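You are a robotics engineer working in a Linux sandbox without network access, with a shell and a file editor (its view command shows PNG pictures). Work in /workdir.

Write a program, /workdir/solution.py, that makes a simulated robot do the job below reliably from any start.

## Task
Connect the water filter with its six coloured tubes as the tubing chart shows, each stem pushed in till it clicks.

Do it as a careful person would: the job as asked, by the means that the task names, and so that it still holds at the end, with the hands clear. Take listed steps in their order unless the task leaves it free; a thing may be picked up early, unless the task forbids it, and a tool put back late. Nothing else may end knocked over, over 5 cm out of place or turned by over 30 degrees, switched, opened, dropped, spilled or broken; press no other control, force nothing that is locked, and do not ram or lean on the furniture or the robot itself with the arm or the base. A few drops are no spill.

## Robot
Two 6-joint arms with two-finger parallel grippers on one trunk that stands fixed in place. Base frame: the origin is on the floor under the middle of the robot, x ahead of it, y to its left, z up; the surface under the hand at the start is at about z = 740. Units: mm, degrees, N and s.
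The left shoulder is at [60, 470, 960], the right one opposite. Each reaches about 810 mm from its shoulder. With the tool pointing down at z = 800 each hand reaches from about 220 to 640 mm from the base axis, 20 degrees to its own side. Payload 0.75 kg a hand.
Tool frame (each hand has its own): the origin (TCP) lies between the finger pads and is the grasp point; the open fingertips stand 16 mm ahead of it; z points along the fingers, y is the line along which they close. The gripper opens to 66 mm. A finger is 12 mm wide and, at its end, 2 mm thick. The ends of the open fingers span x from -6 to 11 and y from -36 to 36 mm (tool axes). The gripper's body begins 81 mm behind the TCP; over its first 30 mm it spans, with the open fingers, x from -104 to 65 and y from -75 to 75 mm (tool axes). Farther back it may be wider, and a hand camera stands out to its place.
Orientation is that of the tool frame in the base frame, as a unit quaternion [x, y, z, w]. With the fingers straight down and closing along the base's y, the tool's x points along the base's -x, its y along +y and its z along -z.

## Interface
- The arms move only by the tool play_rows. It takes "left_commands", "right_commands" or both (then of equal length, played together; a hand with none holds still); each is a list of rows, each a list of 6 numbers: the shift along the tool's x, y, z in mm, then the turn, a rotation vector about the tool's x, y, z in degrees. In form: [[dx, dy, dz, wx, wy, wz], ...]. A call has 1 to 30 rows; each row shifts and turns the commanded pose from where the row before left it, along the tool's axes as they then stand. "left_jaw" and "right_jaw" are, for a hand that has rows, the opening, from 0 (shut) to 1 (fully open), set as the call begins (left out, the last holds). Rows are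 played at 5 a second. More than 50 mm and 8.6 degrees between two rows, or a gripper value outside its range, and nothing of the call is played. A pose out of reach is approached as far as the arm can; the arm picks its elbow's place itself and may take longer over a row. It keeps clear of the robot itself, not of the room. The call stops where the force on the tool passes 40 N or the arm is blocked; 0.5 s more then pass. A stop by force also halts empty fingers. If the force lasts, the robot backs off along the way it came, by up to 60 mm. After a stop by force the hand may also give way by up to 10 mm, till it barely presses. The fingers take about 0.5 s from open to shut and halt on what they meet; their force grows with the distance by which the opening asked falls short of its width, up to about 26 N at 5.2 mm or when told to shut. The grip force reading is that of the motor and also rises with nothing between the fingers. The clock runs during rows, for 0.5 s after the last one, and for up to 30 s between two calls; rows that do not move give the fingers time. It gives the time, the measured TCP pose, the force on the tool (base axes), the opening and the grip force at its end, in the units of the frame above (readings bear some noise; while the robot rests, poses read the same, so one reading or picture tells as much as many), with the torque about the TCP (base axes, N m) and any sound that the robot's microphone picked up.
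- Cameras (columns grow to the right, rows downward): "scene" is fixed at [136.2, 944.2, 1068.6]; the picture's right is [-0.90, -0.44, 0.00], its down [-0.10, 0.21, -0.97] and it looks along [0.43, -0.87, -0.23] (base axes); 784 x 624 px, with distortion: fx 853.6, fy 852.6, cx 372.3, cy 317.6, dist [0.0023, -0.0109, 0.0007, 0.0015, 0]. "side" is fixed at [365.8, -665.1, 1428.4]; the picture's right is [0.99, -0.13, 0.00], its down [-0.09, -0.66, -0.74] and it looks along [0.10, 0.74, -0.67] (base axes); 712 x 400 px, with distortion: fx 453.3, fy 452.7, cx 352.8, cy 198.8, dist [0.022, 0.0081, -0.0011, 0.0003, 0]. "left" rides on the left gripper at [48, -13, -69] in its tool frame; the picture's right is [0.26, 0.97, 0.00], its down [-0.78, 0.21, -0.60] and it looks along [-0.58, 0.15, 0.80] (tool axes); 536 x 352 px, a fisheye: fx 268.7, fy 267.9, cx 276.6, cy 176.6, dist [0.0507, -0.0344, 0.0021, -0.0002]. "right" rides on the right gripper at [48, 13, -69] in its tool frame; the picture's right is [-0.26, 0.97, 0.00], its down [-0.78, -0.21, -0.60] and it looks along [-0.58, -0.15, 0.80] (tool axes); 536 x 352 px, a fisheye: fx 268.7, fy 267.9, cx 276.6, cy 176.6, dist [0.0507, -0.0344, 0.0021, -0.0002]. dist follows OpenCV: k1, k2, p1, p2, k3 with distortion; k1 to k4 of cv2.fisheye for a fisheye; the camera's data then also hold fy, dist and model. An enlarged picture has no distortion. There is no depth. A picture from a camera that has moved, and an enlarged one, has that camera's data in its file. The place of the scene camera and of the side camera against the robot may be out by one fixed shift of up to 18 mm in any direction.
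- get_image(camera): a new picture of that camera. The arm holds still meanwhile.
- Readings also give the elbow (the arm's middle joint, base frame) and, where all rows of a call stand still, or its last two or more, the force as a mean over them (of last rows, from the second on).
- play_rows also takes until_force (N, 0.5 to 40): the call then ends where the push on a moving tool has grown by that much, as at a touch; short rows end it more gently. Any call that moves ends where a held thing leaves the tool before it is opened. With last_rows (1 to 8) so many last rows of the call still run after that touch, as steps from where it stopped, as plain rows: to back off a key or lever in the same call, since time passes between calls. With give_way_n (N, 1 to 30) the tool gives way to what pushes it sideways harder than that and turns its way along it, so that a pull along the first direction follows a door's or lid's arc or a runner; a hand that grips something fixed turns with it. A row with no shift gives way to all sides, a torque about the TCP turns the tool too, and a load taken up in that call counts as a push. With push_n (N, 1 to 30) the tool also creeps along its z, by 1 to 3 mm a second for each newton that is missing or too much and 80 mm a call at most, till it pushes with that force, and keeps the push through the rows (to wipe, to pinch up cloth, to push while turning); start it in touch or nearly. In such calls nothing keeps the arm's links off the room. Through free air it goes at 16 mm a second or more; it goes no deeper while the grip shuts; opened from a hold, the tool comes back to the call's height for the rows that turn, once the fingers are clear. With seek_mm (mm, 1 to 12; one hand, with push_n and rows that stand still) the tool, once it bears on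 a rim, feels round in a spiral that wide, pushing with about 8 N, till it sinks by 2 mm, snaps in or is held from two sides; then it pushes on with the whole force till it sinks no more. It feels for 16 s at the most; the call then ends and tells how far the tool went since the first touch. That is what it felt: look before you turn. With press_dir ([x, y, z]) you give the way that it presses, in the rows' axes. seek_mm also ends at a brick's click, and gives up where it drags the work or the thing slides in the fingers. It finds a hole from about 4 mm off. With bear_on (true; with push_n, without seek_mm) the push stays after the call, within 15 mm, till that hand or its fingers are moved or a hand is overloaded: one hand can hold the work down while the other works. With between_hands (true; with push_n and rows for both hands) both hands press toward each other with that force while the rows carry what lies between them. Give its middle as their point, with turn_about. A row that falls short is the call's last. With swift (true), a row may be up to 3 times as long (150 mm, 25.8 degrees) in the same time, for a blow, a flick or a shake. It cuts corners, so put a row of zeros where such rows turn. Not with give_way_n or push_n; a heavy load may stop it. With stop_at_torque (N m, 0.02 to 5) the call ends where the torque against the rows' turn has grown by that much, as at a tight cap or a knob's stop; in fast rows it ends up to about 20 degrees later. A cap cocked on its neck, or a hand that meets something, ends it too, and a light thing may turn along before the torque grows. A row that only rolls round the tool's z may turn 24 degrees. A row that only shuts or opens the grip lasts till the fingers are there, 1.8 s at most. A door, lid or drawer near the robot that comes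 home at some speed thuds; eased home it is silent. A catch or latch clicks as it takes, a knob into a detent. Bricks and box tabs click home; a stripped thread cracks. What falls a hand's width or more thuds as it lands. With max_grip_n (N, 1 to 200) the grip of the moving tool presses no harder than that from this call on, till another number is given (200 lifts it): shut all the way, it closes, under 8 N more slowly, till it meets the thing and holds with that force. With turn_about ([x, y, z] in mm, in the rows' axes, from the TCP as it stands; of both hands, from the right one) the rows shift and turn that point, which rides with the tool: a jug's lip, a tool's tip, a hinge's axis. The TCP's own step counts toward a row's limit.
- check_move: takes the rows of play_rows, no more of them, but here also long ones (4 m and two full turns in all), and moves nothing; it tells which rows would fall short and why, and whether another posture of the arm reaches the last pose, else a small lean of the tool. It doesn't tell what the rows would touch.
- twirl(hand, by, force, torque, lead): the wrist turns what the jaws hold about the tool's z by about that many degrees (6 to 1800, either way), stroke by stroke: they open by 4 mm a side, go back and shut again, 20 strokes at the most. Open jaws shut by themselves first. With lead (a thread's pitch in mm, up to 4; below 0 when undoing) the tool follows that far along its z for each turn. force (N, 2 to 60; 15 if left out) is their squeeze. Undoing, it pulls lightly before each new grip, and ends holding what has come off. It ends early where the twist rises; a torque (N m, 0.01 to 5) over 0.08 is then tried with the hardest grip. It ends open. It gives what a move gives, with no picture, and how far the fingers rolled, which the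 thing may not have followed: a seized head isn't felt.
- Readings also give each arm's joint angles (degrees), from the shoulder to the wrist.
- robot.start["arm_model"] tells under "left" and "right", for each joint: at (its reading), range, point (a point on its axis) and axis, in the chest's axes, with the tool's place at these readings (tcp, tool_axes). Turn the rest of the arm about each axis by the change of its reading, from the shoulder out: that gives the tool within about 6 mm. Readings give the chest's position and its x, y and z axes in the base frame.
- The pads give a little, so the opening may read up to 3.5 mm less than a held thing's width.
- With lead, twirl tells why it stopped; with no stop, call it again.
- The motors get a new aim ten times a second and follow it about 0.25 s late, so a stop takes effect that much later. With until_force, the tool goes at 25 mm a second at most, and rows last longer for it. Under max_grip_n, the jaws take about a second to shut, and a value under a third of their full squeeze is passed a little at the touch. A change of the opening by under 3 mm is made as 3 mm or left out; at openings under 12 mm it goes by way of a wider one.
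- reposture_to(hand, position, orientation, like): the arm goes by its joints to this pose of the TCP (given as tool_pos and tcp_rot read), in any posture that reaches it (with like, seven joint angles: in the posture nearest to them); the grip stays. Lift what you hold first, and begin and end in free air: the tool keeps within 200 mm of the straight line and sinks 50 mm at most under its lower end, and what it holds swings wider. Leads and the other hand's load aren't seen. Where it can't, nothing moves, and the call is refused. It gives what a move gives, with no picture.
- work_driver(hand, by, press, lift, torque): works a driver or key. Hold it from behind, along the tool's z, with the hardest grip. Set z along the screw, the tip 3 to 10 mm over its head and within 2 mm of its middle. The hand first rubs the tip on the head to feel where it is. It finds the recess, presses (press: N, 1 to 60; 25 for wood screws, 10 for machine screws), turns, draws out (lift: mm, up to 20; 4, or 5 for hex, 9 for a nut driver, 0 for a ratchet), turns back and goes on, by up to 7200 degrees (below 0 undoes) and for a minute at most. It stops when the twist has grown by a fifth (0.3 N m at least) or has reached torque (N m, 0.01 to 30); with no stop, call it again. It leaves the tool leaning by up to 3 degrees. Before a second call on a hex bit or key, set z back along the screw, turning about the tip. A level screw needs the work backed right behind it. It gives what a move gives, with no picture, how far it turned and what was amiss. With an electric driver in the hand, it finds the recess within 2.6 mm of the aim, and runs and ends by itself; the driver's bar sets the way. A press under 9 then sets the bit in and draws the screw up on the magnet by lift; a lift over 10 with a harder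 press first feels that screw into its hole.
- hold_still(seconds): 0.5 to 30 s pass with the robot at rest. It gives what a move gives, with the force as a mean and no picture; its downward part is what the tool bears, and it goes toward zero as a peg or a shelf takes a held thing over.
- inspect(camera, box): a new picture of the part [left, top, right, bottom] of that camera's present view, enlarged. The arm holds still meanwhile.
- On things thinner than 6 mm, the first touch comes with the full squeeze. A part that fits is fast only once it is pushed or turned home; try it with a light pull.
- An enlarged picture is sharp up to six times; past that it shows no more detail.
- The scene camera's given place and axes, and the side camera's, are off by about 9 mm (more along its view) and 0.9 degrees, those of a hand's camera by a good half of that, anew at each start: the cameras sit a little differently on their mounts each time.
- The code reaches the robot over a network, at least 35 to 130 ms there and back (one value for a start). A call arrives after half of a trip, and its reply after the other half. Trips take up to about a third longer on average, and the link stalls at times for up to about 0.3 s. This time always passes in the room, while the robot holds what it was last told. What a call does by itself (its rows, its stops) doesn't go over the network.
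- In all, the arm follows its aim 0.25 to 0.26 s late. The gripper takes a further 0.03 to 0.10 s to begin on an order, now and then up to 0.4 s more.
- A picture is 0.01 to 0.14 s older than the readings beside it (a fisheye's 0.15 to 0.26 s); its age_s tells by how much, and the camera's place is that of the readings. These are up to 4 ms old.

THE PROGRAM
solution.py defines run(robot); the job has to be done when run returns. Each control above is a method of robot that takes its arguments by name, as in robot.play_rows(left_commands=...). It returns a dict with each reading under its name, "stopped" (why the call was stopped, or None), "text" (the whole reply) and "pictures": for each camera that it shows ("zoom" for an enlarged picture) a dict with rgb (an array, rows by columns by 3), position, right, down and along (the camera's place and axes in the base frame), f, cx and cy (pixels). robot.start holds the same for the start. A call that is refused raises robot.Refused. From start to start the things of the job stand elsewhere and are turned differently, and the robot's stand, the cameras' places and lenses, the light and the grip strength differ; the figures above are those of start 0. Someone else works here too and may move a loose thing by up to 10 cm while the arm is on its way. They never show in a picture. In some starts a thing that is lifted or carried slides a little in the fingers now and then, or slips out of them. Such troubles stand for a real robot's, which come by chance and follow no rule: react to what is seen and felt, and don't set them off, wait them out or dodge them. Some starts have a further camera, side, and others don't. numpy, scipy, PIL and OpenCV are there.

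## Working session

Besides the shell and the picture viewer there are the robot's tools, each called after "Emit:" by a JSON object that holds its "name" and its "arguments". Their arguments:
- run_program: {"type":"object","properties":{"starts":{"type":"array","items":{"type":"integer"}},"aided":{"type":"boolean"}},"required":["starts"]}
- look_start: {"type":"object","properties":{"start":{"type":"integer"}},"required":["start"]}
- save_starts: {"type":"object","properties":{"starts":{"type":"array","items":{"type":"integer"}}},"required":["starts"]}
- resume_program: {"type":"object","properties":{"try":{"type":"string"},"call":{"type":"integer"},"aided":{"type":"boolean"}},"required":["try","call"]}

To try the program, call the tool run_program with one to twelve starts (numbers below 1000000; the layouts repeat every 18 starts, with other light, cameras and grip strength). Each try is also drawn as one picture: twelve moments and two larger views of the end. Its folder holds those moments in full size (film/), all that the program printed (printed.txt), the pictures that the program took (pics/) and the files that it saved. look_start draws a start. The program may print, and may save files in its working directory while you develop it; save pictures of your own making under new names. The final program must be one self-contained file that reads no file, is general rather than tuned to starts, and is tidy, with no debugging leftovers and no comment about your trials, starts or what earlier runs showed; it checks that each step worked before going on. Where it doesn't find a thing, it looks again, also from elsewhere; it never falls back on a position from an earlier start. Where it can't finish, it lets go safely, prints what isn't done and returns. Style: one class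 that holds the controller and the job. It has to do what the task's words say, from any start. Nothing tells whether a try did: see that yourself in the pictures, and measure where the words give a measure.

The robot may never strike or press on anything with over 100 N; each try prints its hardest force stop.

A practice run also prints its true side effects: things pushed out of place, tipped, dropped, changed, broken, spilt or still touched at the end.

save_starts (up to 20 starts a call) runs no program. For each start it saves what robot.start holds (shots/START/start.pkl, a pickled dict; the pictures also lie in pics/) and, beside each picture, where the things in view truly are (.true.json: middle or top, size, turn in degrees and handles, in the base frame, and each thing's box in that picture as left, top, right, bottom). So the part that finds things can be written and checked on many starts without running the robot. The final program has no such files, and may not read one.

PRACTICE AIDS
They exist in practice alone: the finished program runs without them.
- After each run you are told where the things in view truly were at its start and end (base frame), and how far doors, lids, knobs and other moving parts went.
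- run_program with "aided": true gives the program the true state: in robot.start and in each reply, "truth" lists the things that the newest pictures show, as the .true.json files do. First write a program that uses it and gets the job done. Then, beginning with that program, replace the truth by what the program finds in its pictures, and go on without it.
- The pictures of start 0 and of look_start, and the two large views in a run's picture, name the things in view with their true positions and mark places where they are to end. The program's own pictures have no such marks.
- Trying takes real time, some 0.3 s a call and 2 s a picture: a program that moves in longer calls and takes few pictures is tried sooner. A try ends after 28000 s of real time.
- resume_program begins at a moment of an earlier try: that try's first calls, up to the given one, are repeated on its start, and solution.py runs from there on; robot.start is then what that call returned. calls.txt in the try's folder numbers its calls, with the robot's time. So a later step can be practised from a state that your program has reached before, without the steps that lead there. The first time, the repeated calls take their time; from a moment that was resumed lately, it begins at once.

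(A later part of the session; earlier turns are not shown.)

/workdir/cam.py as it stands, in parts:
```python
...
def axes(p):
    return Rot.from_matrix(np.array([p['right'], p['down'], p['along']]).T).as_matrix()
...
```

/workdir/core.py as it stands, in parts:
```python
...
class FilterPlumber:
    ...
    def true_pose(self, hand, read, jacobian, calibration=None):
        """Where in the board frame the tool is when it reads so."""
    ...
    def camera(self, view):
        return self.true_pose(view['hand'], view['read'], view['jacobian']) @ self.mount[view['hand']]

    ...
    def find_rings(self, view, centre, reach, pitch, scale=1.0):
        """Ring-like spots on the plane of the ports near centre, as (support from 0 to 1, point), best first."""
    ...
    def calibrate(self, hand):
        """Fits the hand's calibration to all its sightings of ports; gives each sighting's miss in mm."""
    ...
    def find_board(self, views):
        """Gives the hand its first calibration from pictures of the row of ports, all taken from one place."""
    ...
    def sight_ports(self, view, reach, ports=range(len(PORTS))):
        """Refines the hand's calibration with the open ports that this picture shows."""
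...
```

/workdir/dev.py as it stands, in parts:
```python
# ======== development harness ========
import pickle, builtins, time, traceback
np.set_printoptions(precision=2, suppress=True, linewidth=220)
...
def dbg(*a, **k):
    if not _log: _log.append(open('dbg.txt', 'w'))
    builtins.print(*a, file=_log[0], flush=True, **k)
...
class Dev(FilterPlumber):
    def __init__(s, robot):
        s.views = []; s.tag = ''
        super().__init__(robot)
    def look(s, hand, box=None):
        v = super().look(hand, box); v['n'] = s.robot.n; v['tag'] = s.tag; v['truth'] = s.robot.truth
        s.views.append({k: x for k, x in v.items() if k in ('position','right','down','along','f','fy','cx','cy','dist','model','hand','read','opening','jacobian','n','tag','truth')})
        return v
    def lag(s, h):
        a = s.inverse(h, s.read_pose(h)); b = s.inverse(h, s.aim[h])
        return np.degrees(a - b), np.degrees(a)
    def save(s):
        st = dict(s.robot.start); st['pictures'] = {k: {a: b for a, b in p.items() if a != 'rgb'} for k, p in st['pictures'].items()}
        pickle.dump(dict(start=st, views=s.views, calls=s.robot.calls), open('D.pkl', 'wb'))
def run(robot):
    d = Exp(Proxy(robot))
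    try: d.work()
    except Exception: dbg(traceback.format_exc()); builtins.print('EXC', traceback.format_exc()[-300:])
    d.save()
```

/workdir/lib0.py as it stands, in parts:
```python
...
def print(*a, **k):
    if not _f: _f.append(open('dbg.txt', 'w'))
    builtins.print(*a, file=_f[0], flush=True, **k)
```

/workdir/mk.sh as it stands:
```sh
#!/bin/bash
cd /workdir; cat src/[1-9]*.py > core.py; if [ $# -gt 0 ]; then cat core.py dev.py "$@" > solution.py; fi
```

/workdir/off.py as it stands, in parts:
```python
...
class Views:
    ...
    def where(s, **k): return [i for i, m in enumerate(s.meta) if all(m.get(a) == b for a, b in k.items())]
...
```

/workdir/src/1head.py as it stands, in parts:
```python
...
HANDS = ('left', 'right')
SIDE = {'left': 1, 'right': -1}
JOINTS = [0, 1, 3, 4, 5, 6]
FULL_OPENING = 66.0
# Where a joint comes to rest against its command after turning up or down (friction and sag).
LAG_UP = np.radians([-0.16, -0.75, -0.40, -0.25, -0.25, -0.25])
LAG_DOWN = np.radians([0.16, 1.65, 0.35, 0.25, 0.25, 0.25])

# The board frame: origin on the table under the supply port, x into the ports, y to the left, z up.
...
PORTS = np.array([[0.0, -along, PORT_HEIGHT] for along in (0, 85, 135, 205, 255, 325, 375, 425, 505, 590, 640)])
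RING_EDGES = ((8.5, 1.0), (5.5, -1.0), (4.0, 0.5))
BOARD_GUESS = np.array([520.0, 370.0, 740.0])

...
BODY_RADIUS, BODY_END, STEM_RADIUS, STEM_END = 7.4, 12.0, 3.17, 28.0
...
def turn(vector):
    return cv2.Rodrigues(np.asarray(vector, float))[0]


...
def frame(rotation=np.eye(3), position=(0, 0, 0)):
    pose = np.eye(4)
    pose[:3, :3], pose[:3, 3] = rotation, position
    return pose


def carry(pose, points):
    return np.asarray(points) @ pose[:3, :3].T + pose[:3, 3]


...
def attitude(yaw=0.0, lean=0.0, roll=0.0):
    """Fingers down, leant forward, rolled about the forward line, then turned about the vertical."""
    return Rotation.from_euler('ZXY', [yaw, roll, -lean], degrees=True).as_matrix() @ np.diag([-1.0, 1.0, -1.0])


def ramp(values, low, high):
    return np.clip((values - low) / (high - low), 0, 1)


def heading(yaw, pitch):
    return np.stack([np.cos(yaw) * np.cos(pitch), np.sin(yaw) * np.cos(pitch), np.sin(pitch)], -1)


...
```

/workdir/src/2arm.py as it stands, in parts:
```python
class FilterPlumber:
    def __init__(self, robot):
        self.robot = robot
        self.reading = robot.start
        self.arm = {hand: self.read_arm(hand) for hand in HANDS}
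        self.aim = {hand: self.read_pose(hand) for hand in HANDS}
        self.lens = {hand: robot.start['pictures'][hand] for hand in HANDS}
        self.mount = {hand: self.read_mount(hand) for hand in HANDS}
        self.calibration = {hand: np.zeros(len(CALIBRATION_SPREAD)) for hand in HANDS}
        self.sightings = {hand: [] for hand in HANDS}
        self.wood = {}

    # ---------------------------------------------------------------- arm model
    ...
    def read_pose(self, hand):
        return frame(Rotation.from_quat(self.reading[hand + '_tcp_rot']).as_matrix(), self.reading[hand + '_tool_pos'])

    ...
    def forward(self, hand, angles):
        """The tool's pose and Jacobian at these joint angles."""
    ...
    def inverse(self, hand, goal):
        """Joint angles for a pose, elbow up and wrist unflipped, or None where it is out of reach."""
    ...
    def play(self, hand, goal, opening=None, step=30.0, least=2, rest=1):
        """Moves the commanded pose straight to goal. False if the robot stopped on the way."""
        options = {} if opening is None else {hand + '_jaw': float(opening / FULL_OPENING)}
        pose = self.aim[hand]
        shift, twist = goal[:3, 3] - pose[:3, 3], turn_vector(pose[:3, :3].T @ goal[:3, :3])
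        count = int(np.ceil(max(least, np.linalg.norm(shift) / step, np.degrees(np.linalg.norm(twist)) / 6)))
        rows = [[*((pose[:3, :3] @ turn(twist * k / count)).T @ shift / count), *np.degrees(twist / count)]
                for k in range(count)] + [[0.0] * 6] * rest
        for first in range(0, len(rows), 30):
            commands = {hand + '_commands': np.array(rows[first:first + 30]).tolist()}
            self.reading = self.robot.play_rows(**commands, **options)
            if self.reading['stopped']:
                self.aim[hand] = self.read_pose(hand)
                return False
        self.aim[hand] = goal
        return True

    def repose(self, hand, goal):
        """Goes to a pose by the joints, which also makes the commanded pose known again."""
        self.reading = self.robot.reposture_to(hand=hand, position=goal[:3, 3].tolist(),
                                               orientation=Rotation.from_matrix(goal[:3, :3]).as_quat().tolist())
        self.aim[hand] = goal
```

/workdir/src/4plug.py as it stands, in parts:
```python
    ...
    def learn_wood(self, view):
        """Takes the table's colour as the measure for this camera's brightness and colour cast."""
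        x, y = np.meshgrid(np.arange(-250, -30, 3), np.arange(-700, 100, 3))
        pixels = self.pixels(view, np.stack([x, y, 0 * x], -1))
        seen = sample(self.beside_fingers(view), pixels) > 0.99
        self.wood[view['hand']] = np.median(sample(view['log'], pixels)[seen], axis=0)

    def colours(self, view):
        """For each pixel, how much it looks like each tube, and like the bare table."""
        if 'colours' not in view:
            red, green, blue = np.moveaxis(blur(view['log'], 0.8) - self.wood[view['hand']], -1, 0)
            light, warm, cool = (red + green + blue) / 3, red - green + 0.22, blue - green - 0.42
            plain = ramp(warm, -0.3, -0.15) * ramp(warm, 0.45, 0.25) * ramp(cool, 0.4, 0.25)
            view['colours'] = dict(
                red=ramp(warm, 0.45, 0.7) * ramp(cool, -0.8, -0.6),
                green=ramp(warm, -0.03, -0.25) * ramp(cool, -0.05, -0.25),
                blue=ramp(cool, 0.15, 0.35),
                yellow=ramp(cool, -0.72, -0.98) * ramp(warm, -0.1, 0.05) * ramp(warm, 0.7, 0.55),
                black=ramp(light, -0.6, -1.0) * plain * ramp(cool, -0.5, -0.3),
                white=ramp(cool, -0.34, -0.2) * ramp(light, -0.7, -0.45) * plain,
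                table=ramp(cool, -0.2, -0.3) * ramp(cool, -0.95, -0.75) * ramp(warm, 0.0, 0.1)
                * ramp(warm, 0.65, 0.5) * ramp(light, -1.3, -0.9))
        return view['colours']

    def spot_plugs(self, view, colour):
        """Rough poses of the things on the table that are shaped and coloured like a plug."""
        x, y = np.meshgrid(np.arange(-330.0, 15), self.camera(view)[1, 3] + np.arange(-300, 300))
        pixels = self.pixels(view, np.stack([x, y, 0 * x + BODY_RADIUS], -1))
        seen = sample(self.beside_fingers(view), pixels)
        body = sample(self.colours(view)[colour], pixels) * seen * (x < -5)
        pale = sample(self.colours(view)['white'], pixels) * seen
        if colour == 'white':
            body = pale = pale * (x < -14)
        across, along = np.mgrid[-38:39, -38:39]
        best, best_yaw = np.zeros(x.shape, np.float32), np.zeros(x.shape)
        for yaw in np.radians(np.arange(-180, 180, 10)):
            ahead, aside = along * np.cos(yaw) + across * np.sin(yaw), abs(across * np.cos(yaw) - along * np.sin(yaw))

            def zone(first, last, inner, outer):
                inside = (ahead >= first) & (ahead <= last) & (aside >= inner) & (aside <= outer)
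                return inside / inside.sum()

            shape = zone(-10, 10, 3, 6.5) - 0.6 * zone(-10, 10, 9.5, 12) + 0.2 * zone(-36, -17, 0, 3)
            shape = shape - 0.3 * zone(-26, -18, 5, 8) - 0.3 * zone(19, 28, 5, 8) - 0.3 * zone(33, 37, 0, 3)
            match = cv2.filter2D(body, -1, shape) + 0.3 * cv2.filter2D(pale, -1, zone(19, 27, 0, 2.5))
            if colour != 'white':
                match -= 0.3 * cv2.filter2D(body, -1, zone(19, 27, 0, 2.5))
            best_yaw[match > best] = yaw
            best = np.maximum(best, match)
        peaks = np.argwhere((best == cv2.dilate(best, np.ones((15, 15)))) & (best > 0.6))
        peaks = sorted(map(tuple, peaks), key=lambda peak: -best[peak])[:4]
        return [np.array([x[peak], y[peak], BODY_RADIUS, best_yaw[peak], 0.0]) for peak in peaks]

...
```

View /workdir/v/m.png

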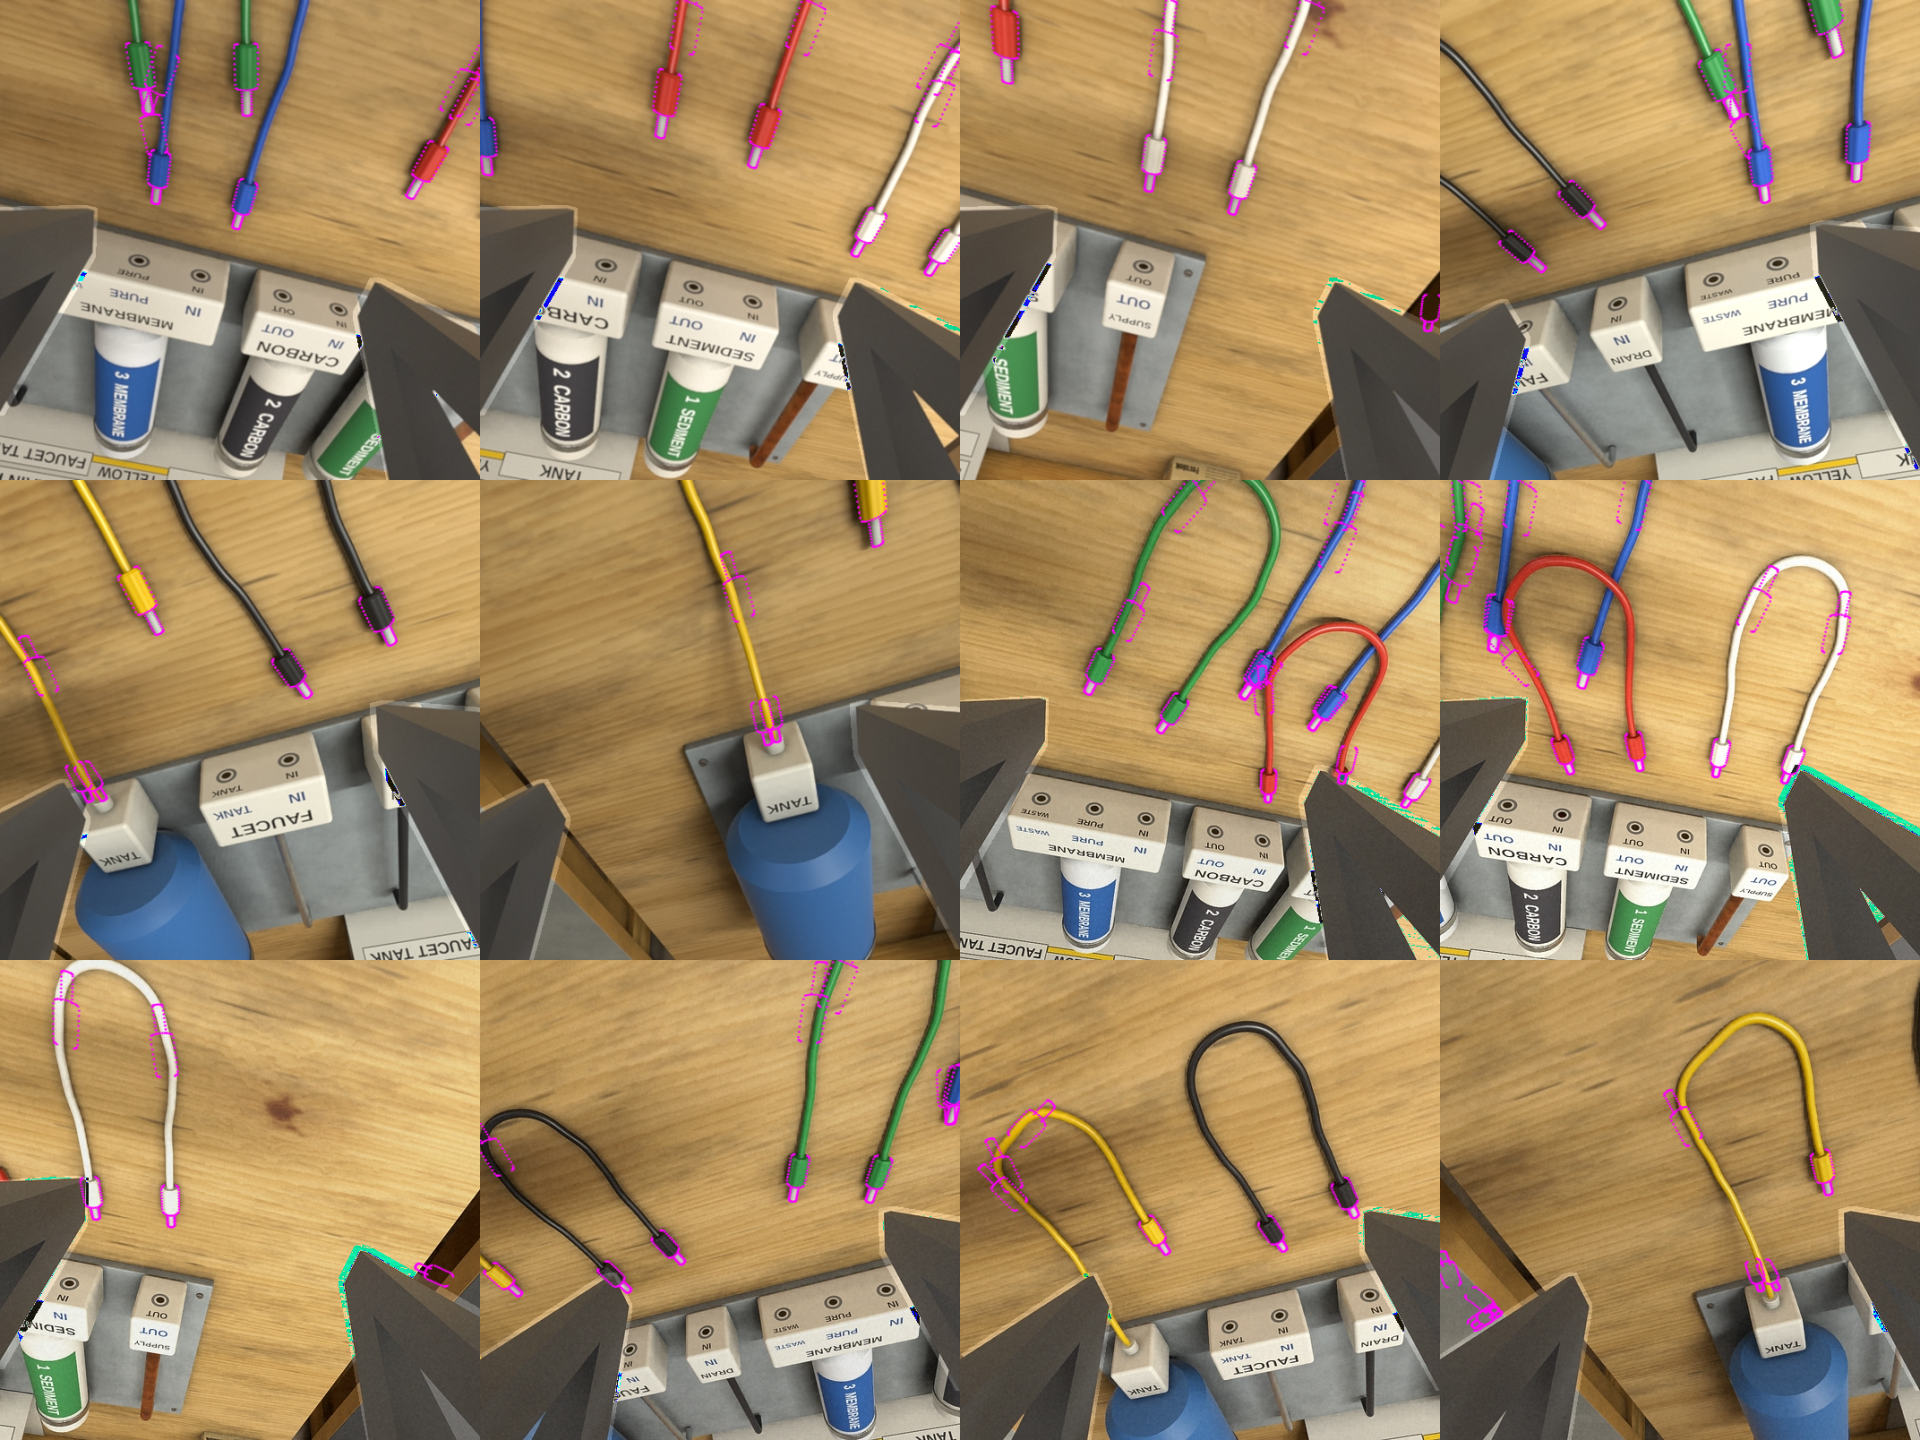

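```bash
cd /workdir && python3 - <<'E'
s=open('src/1head.py').read()
s=s.replace('''LAG_UP = np.radians([-0.16, -0.75, -0.40, -0.25, -0.25, -0.25])
LAG_DOWN = np.radians([0.16, 1.65, 0.35, 0.25, 0.25, 0.25])
''','''LAGS = np.radians([[-0.2, -0.4, -0.1, -0.25, -0.3, -0.25], [0.2, 1.8, 0.9, 0.25, 0.3, 0.25]])

# The grip's axes are the tool's with x forward and z up toward the wrist.
FLIP = np.diag([-1.0, 1.0, -1.0, 1.0])
''').replace("@ np.diag([-1.0, 1.0, -1.0])","@ FLIP[:3, :3]")
s=s.replace('''BOARD_GUESS =''','''CHART = {'yellow': (10,), 'blue': (6, 9), 'black': (7, 8), 'green': (4, 5), 'white': (2, 3), 'red': (0, 1)}
BOARD_GUESS =''')
open('src/1head.py','w').write(s)
s=open('src/2arm.py').read()
s=s.replace('''        self.wood = {}
''','''        self.lags = {hand: LAGS.copy() for hand in HANDS}
        self.wood = {}
        self.active = None
        self.seated = set()
        self.clicked = False
''')
s=s.replace('''            if self.reading['stopped']:''','''            self.clicked |= any(word in self.reading['text'] for word in ('snap', 'click'))
            if self.reading['stopped']:''')
s+='''    def where(self, hand):
        """The tool's pose in the board frame."""
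        angles = np.radians(self.reading[hand + '_joint angles'])[JOINTS]
        return self.true_pose(hand, self.read_pose(hand), self.forward(hand, angles)[1])

    def angles_for(self, hand, goal):
        """The joint readings that put the tool at this pose in the board frame, or None."""
        read, jacobian = np.eye(4), np.zeros((6, 6))
        for _ in range(3):
            read = read @ np.linalg.inv(self.true_pose(hand, read, jacobian)) @ goal
            read = read @ np.linalg.inv(self.true_pose(hand, read, jacobian)) @ goal
            angles = self.inverse(hand, read)
            if angles is None:
                return None
            jacobian = self.forward(hand, angles)[1]
        return angles

    def turn_joints(self, hand, change, **options):
        """Turns the joints by so much, first taking up the slack that friction leaves in each."""
        before, aimed = self.inverse(hand, self.read_pose(hand)), self.inverse(hand, self.aim[hand])
        up, down = self.lags[hand]
        lag = before - aimed
        slack = np.where(change > 0, np.maximum(lag - up, 0), np.minimum(lag - down, 0))
        aimed = aimed + change + slack * (abs(change) > np.radians(0.02))
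        finished = self.play(hand, self.forward(hand, aimed)[0], **options)
        if finished:
            after = self.inverse(hand, self.read_pose(hand))
            for lags, sign in ((up, 1), (down, -1)):
                moved = (sign * (after - before) > np.radians(0.08)) & (sign * change > 0)
                lags[moved] += 0.6 * (after - aimed - lags)[moved]
        return finished

    def go(self, hand, goal, **options):
        angles = self.angles_for(hand, goal)
        return angles is not None and self.turn_joints(hand, angles - self.inverse(hand, self.read_pose(hand)), **options)

    def nudge(self, hand, shift, point=(0, 0, 0)):
        """Shifts a point of the tool a little by the three big joints alone, as the wrist moves in jerks."""
        pose, jacobian = self.forward(hand, self.inverse(hand, self.read_pose(hand)))
        rates = jacobian[:3, :3] + np.cross(jacobian[3:, :3].T, pose[:3, :3] @ point).T
        shift = turn(self.calibration[hand][3:6]).T @ shift
        return self.turn_joints(hand, np.r_[np.linalg.solve(rates, shift), 0, 0, 0], least=3)

    def settle(self, hand, place, within, point=(0, 0, 0)):
        for _ in range(5):
            miss = place - carry(self.where(hand), point)
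            if (abs(miss) < within).all() or not self.nudge(hand, miss, point):
                break
        return place - carry(self.where(hand), point)

    def set_jaw(self, hand, opening):
        self.play(hand, self.aim[hand], opening, rest=3)

    def park(self, hand):
        self.repose(hand, frame(attitude(), (300, SIDE[hand] * 430, 1020)))

    def use(self, hand):
        """Gets the other hand out of the way."""
        if self.active not in (None, hand):
            self.park(self.active)
        self.active = hand

'''
open('src/2arm.py','w').write(s)
s=open('src/4plug.py').read()
s=s.replace("black=ramp(light, -0.6, -1.0) * plain * ramp(cool, -0.5, -0.3),","black=ramp(light, -0.6, -1.0) * plain * ramp(cool, -0.5, -0.3) * ramp(cool, 0.26, 0.14),")
s=s.replace('''                inside = (ahead >= first) & (ahead <= last) & (aside >= inner) & (aside <= outer)''','''                inside = (ahead >= first) & (ahead <= last) & (abs(aside) >= inner) & (abs(aside) <= outer)''')
s=s.replace("abs(across * np.cos(yaw) - along * np.sin(yaw))","across * np.cos(yaw) - along * np.sin(yaw)")
s=s.replace('''            shape = zone(-10, 10, 3, 6.5) - 0.6 * zone(-10, 10, 9.5, 12) + 0.2 * zone(-36, -17, 0, 3)
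''','''            shape = 0.2 * zone(-36, -17, 0, 3) - 0.6 * zone(-10, 10, 9.5, 12)
''').replace('''            if colour != 'white':
                match -=''','''            match += np.minimum(*(cv2.filter2D(body, -1, 2 * zone(-10, 10, 3, 6.5) * (side * aside > 0))
                                  for side in (1, -1)))
            if colour != 'white':
                match -=''').replace("(best > 0.6))","(best > 0.5))")
s=s.replace("x, y = np.meshgrid(np.arange(-330.0, 15), self.camera(view)[1, 3] + np.arange(-300, 300))","x, y = np.meshgrid(np.arange(-330.0, 15), self.camera(view)[1, 3] + np.arange(-350, 350))")
open('src/4plug.py','w').write(s)
E
cat > src/5job.py <<'E'
    # ---------------------------------------------------------------- getting to know the scene

    def easy_pose(self, hand, point, ahead, yaw, lean, rolls=range(0, 50, 5), elbow=55):
        """The pose with point this far ahead of the tool, rolled no more than it takes to keep the elbow bent."""
        for roll in rolls:
            rotation = attitude(yaw, lean, -SIDE[hand] * roll)
            pose = frame(rotation, point - rotation @ ahead)
            angles = self.angles_for(hand, pose)
            if angles is not None and np.degrees(angles[2]) >= elbow:
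                return pose
        return None

    def get_bearings(self, hand):
        """Calibrates a hand's camera against its fingers and against the row of ports."""
        side = SIDE[hand]
        self.use(hand)
        for x, y in ((300, 330), (280, 200), (330, 450)):
            views = []
            for opening in (30, FULL_OPENING):
                self.play(hand, frame(attitude(), (x - opening, side * y, 940)), opening, least=4)
                views.append(self.look(hand, (0, 0, 12), 160 + 2 * opening))
            if self.find_fingers(hand, views) > 0.3:
                break
        else:
            return False
        for x, y, z in ((330, 100, 920), (360, 180, 900), (300, 30, 950), (330, 260, 920)):
            self.play(hand, frame(attitude(0, 42), (x, side * y, z)))
            if self.find_board([self.look(hand, (-20, aside, 200), 230) for aside in (-190, 0, 190)]):
                break
        else:
            return False
        own = [port for port in range(len(PORTS)) if side * (PORTS[port, 1] + BOARD_GUESS[1] + self.calibration[hand][1]) > -60]
        near, far = own[::side][0], own[::side][-1]
        for port, ahead, yaw, lean in ((far, 150, 20, 30), (far, 80, 0, 20), (own[len(own) // 2], 110, -25, 10),
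                                       (own[len(own) // 2], 160, 15, 40), (near, 150, -30, 20), (near, 80, 0, 15)):
            point = np.array([-0.45 * ahead, 0, ahead])
            pose = self.easy_pose(hand, PORTS[port], point, -side * yaw, lean)
            if pose is not None and self.go(hand, pose):
                self.sight_ports(self.look(hand, point, 260), 14)
        return True

    def scan(self, y, colours):
        """The plugs of these colours that lie around y, as (fit, colour, pose)."""
        hand = 'left' if y + BOARD_GUESS[1] + self.calibration['left'][1] > 0 else 'right'
        self.use(hand)
        point = np.array([-15, 0, 260])
        self.go(hand, self.easy_pose(hand, np.array([-110, y, 0]), point, 0, 20), opening=FULL_OPENING)
        view = self.look(hand, point, 250)
        if hand not in self.wood:
            self.learn_wood(view)
        found = []
        for colour in colours:
            for rough in self.spot_plugs(view, colour):
                plug, fit = self.fit_plug([view], [self.camera(view)], colour, rough, np.array([3, 3, 1, 0.2, 0.05]))
                if fit > 0.5:
                    found.append((fit, colour, plug))
        return found

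    # ---------------------------------------------------------------- taking a plug

    def plan(self, plug, port):
        """The hand and lean that suit both the grasp and the push best, as (cost, hand, lean, grasp, push)."""
        plans = []
        for hand in HANDS:
            for lean in (10, 15, 20, 25, 30):
                grasp = self.easy_pose(hand, plug[:3], GRIP_POINT, np.degrees(plug[3]), lean, range(0, 30, 5), 45)
                push = self.easy_pose(hand, PORTS[port] - [BODY_END, 0, 0], GRIP_POINT, 0, lean, elbow=55)
                if grasp is not None and push is not None:
                    rolls = np.degrees(np.arcsin([abs(grasp[2, 1]), abs(push[2, 1])]))
                    wrist = np.degrees(min(self.angles_for(hand, pose)[4] for pose in (grasp, push)))
                    cost = abs(lean - 15) + 1.5 * rolls[0] + 0.5 * rolls[1] + 2 * max(0, 30 - wrist)
                    plans.append((cost, hand, lean, rolls[0], rolls[1]))
        return min(plans, default=None)

    def grasp_pose(self, hand, plug, lean, roll, above=0.0):
        rotation = attitude(np.degrees(plug[3]), lean, -SIDE[hand] * roll)
        return frame(rotation, plug[:3] + [0, 0, above] - rotation @ GRIP_POINT)

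    def take(self, hand, colour, plug, lean, roll):
        """Grasps a plug and lifts it; gives its pose in the grip, or None."""
        self.use(hand)
        self.go(hand, self.grasp_pose(hand, plug, lean, roll, 130), opening=44)
        views = []
        for above, size, spread in ((65, 170, [5, 5, 2, 0.15, 0.05]), (25, 170, [2, 2, 2, 0.05, 0.05])):
            self.go(hand, self.grasp_pose(hand, plug, lean, roll, above))
            views.append(self.look(hand, carry(np.linalg.inv(self.where(hand)), plug[:3]), size))
            plug, fit = self.fit_plug(views, [self.camera(view) for view in views], colour, plug, np.array(spread))
            if fit < 0.4:
                return None
        grasp = self.grasp_pose(hand, plug, lean, roll)
        self.go(hand, self.grasp_pose(hand, plug, lean, roll, 14), opening=26)
        self.settle(hand, grasp[:3, 3] + [0, 0, 12], [1.5, 1.2, 3])
        self.settle(hand, grasp[:3, 3], [1.5, 2, 0.8])
        self.set_jaw(hand, 0)
        grip = np.linalg.inv(self.where(hand) @ FLIP)
        axis = grip[:3, :3] @ heading(*plug[3:])
        held = np.r_[carry(grip, plug[:3]) * [1, 0, 1], 0, np.arcsin(axis[2])]
        self.go(hand, frame(position=(-25, 0, 70)) @ grasp, step=15)
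        return self.see_held(hand, colour, held, [2, 0.4, 1.5, 0.02, 0.08])[0]

    def see_held(self, hand, colour, held, spread):
        """The held plug's pose in the grip (None if it isn't there), and the picture that shows it."""
        view = self.look(hand, carry(FLIP, held[:3] + 10 * heading(*held[3:])), 130)
        held, fit = self.fit_plug([view], [FLIP @ self.mount[hand]], colour, held, np.array(spread), held=True)
        return (held if fit > 0.3 and 11 < self.reading[hand + '_gripper_width'] < 16.5 else None), view

    # ---------------------------------------------------------------- plugging in

    @staticmethod
    def tip(held):
        """The stem's tip in the tool's axes."""
        return carry(FLIP, held[:3] + STEM_END * heading(*held[3:]))

    def push_pose(self, hand, held, place, roll):
        """The tool's pose with the stem along the ports' axis and its tip at place."""
        rotation = Rotation.from_euler('XYZ', [np.radians(-SIDE[hand] * roll), held[4], -held[3]]).as_matrix()
        rotation = rotation @ FLIP[:3, :3]
        return frame(rotation, place - rotation @ self.tip(held))

    def see_hole(self, view, port, reach):
        rings = self.find_rings(view, PORTS[port], (reach, reach), 0.2)
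        return rings[0][1] if rings and rings[0][0] > 0.22 else None

    def insert(self, hand, colour, held, port, roll):
        hole = PORTS[port]
        self.go(hand, self.push_pose(hand, held, hole + [-35, 0, 50], roll), step=15)
        self.go(hand, self.push_pose(hand, held, hole + [-22, 0, 0], roll), step=10)
        held, view = self.see_held(hand, colour, held, [1, 0.3, 1, 0.02, 0.05])
        if held is None:
            return False
        self.sight_ports(view, 8, [port])
        self.go(hand, self.push_pose(hand, held, hole + [-12, 0, 3], roll), step=4)
        self.clicked = False
        for attempt in range(6):
            for gap in (7, 4, 2.5, 1.2):
                held, view = self.see_held(hand, colour, held, [0.4, 0.2, 0.4, 0.01, 0.02])
                if held is None:
                    return False
                seen = self.see_hole(view, port, 4)
                hole = hole if seen is None else seen
                sight = hole - self.camera(view)[:3, 3]
                sight = sight / sight[0]
                self.settle(hand, hole - min(gap, 3) * sight - [max(gap - 3, 0), 0, 0], [0.8, 0.3, 0.3], self.tip(held))
            for depth in (0.3, 1.5, 3, 4.5):
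                self.nudge(hand, hole + min(depth, 0.8) * sight * [0, 1, 1] + [depth, 0, 0] - carry(self.where(hand), self.tip(held)), self.tip(held))
                if carry(self.where(hand), self.tip(held))[0] < depth - 2:
                    break
            else:
                return self.push_home(hand, held)
            self.see_held(hand, colour, held, [0.4, 0.2, 0.4, 0.01, 0.02])
            self.lags[hand] = LAGS.copy()
            self.nudge(hand, np.array([-6, 0, 1]), self.tip(held))
        return False

    def push_home(self, hand, held):
        for _ in range(16):
            finished = self.play(hand, frame(position=(3, 0, 0)) @ self.aim[hand])
            if self.clicked or not finished:
                break
        self.lags[hand] = LAGS.copy()
        return self.clicked

    def let_go(self, hand):
        self.play(hand, self.read_pose(hand))
        self.set_jaw(hand, 26)
        pose = self.where(hand)
        self.go(hand, pose @ frame(position=(0, 0, -30)), step=10)
        self.go(hand, frame(position=(-30, 0, 70)) @ self.where(hand))

    def work(self):
        for hand in HANDS:
            self.park(hand)
        for hand in HANDS:
            if not self.get_bearings(hand):
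                print('Nothing is connected: the ports were not found.')
                return
        for colour, ports in CHART.items():
            for attempt in range(len(ports) + 1):
                free = [port for port in ports if port not in self.seated]
                if not free:
                    break
                found = []
                centre = PORTS[list(ports), 1].mean() + (150 if colour in ('blue', 'white') and len(free) == 2 else 0)
                for y in centre + np.array([0, 150, -150, 300]):
                    found += self.scan(y, [colour])
                    found = [a for a in found if not any(b[0] > a[0] and np.linalg.norm(a[2][:2] - b[2][:2]) < 10 for b in found)]
                    if len(found) >= len(free):
                        break
                if not found:
                    break
                found = sorted(sorted(found, key=lambda a: -a[0])[:len(free)], key=lambda a: -a[2][1])
                plans = [(self.plan(plug, port), plug, port) for (_, _, plug), port in zip(found, free)]
                plans = [plan for plan in plans if plan[0] is not None]
                if not plans:
                    break
                (_, hand, lean, grasp_roll, push_roll), plug, port = min(plans, key=lambda plan: plan[0])
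                held = self.take(hand, colour, plug, lean, grasp_roll)
                if held is not None and self.insert(hand, colour, held, port, push_roll):
                    self.seated.add(port)
                self.let_go(hand)
        self.park(self.active)

E
sed -i 's/^BODY_RADIUS, BODY_END.*/&\nGRIP_POINT = np.array([0.0, 0.0, 11.0])/' src/1head.py
python3 - <<'E'
s=open('/workdir/dev.py').read()
i=s.index('    def look(s'); j=s.index('    def lag(s')
s=s[:i]+'''    def look(s, hand, *a):
        v = super().look(hand, *a); v['n'] = s.robot.n; v['tag'] = sys._getframe(1).f_code.co_name; v['truth'] = s.robot.truth; v['i'] = len(s.views)
        v['cal'] = s.calibration[hand].copy(); v['mount'] = s.mount[hand].copy(); v['wood'] = s.wood.get(hand)
        s.views.append({k: x for k, x in v.items() if k in ('f','cx','cy','hand','read','opening','jacobian','n','tag','truth','i','cal','mount','wood')})
        return v
    def fit_plug(s, views, cameras, colour, start, spread, held=False):
        p, f = super().fit_plug(views, cameras, colour, start, spread, held)
        s.views[views[-1]['i']].setdefault('fits', []).append(dict(camera=cameras[-1], colour=colour, start=start, spread=spread, held=held, plug=p, fit=f))
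        if views[-1]['tag'] != 'scan' or f > .45: dbg(f"  v{views[-1]['i']} {'held' if held else views[-1]['tag']} {colour} {fl(p[:3])} {fl(np.degrees(p[3:]))} fit {f:.2f}" + (f' tip {fl(s.tip(p))} w {views[-1]["opening"]}' if held else ''))
        return p, f
    def see_hole(s, view, port, reach):
        r = super().see_hole(view, port, reach); s.views[view['i']]['hole'] = r
        dbg('    hole', None if r is None else fl(r - PORTS[port])); s.hole = PORTS[port] if r is None else r
        return r
    def find_fingers(s, h, v):
        m = s.mount[h][:3, 3].copy(); q = super().find_fingers(h, v); dbg('fingers', h, f'{q:.2f}', fl(s.mount[h][:3, 3] - m)); return q
    def get_bearings(s, h):
        r = super().get_bearings(h)
        if r:
            m = s.calibrate(h); c = s.calibration[h]; dbg('cal', h, len(m), f'{np.median(m):.2f} {m.max():.2f}', fl(c[:3] + BOARD_GUESS), '|', fl(np.degrees(c[3:10])), '|', fl(c[10:13]), fl(np.degrees(c[13:])))
        return r
    def plan(s, plug, port):
        r = super().plan(plug, port); dbg(' plan', port, r and (fl(r[0]), r[1], fl(r[2:]))); return r
    def take(s, h, colour, plug, *a):
        dbg('TAKE', h, colour, fl(plug[:3]), fl(a), 'call', s.robot.n); return super().take(h, colour, plug, *a)
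    def insert(s, h, colour, held, port, roll):
        dbg('INSERT', h, colour, port, 'call', s.robot.n); s.hole = PORTS[port]; r = super().insert(h, colour, held, port, roll); dbg('RESULT', colour, port, r, 'call', s.robot.n); return r
    def nudge(s, h, shift, point=(0, 0, 0)):
        a = carry(s.where(h), point); r = super().nudge(h, shift, point); b = carry(s.where(h), point)
        dbg('      nudge', fl(shift), 'got', fl(b - a), ('at ' + fl(b - s.hole)) if np.any(point) else '', 'lag', fl(s.lag(h)[0], 2), 'F', fl(s.reading[h + '_force'], 0)); return r
    def play(s, h, goal, *a, **k):
        q0 = s.inverse(h, s.read_pose(h)); c0 = s.inverse(h, s.aim[h]); r = super().play(h, goal, *a, **k); who = sys._getframe(1).f_code.co_name
        s.moves.append((h, who, q0, c0, s.inverse(h, s.read_pose(h)), s.inverse(h, goal), r, s.robot.n, s.reading[h + '_force'], s.reading[h + '_gripper_width']))
        if not r: dbg('   STOP', s.robot.n, s.reading['stopped'])
        if who == 'push_home': dbg('      push', fl(s.where(h)[:3, 3] - s.hole), 'lag', fl(s.lag(h)[0]), 'F', fl(s.reading[h + '_force'], 0), 'CLICK' * s.clicked)
        return r
'''+s[j:]
s=s.replace("import pickle, builtins, time, traceback","import pickle, builtins, time, traceback, sys\ndef fl(a, n=1): return ' '.join(f'{float(x):.{n}f}' for x in np.ravel(a))")
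s=s.replace("s.views = []; s.tag = ''","s.views = []; s.moves = []").replace("calls=s.robot.calls)","calls=s.robot.calls, moves=s.moves)")
s=s.replace("    d.save()","    d.save(); builtins.print('seated', len(d.seated), 'missing', sorted(set(range(11)) - set(d.seated)))")
open('/workdir/dev.py','w').write(s)
E
echo 'Exp = Dev' > e0.py; ./mk.sh e0.py; python3 -c "import core"
```

```text
(no output)
```

Emit:
{"name": "run_program", "arguments": {"starts": [0], "aided": true}}

```text
start 0: the program ran to its end; ended at 1304 s after 970 calls; force stops 8, the hardest at 40 N; side effects: none; picture: runs/013_start0/film.png
truly, at the start (base frame, mm): red tube middle [316.0, 342.0, 746.0]; red stem plug middle [403.0, 299.0, 748.0], turned -134.0 degrees; red stem plug middle [390.0, 277.0, 748.0], turned -114.0 degrees; white tube middle [353.0, 393.0, 744.0]; white stem plug middle [422.0, 472.0, 747.0], turned -61.0 degrees; white stem plug middle [457.0, 405.0, 747.0], turned -64.0 degrees; green tube middle [376.0, 125.0, 744.0]; green stem plug middle [475.0, 94.0, 747.0], turned -127.0 degrees; green stem plug middle [434.0, 39.0, 747.0], turned -127.0 degrees; blue tube middle [318.0, 249.0, 744.0]; blue stem plug middle [436.0, 248.0, 747.0], turned -107.0 degrees; blue stem plug middle [416.0, 183.0, 747.0], turned -107.0 degrees; black tube middle [372.0, -50.0, 744.0]; black stem plug middle [467.0, -9.0, 747.0], turned -86.0 degrees; black stem plug middle [472.0, -77.0, 747.0], turned -86.0 degrees; yellow tube middle [370.0, -295.0, 752.0]
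truly, at the end (base frame, mm): red tube middle [290.0, 280.0, 747.0]; red stem plug middle [385.0, 283.0, 753.0], turned 105.0 degrees; red stem plug middle [378.0, 256.0, 749.0], turned 60.0 degrees; white tube middle [411.0, 250.0, 770.0]; white stem plug middle [510.0, 285.0, 784.0], turned -89.0 degrees; white stem plug middle [505.0, 215.0, 784.0], turned -88.0 degrees; green tube middle [394.0, 134.0, 754.0]; green stem plug middle [506.0, 165.0, 784.0], turned -89.0 degrees; green stem plug middle [460.0, 42.0, 748.0], turned -123.0 degrees; blue tube middle [408.0, 59.0, 767.0]; blue stem plug middle [475.0, -26.0, 783.0], turned -150.0 degrees; blue stem plug middle [513.0, 45.0, 785.0], turned -90.0 degrees; black tube middle [411.0, -43.0, 765.0]; black stem plug middle [506.0, -4.0, 783.0], turned -91.0 degrees; black stem plug middle [508.0, -84.0, 784.0], turned -91.0 degrees; yellow tube middle [414.0, -266.0, 763.0]
seated 0 missing [0, 1, 2, 3, 4, 5, 6, 7, 8, 9, 10]
```

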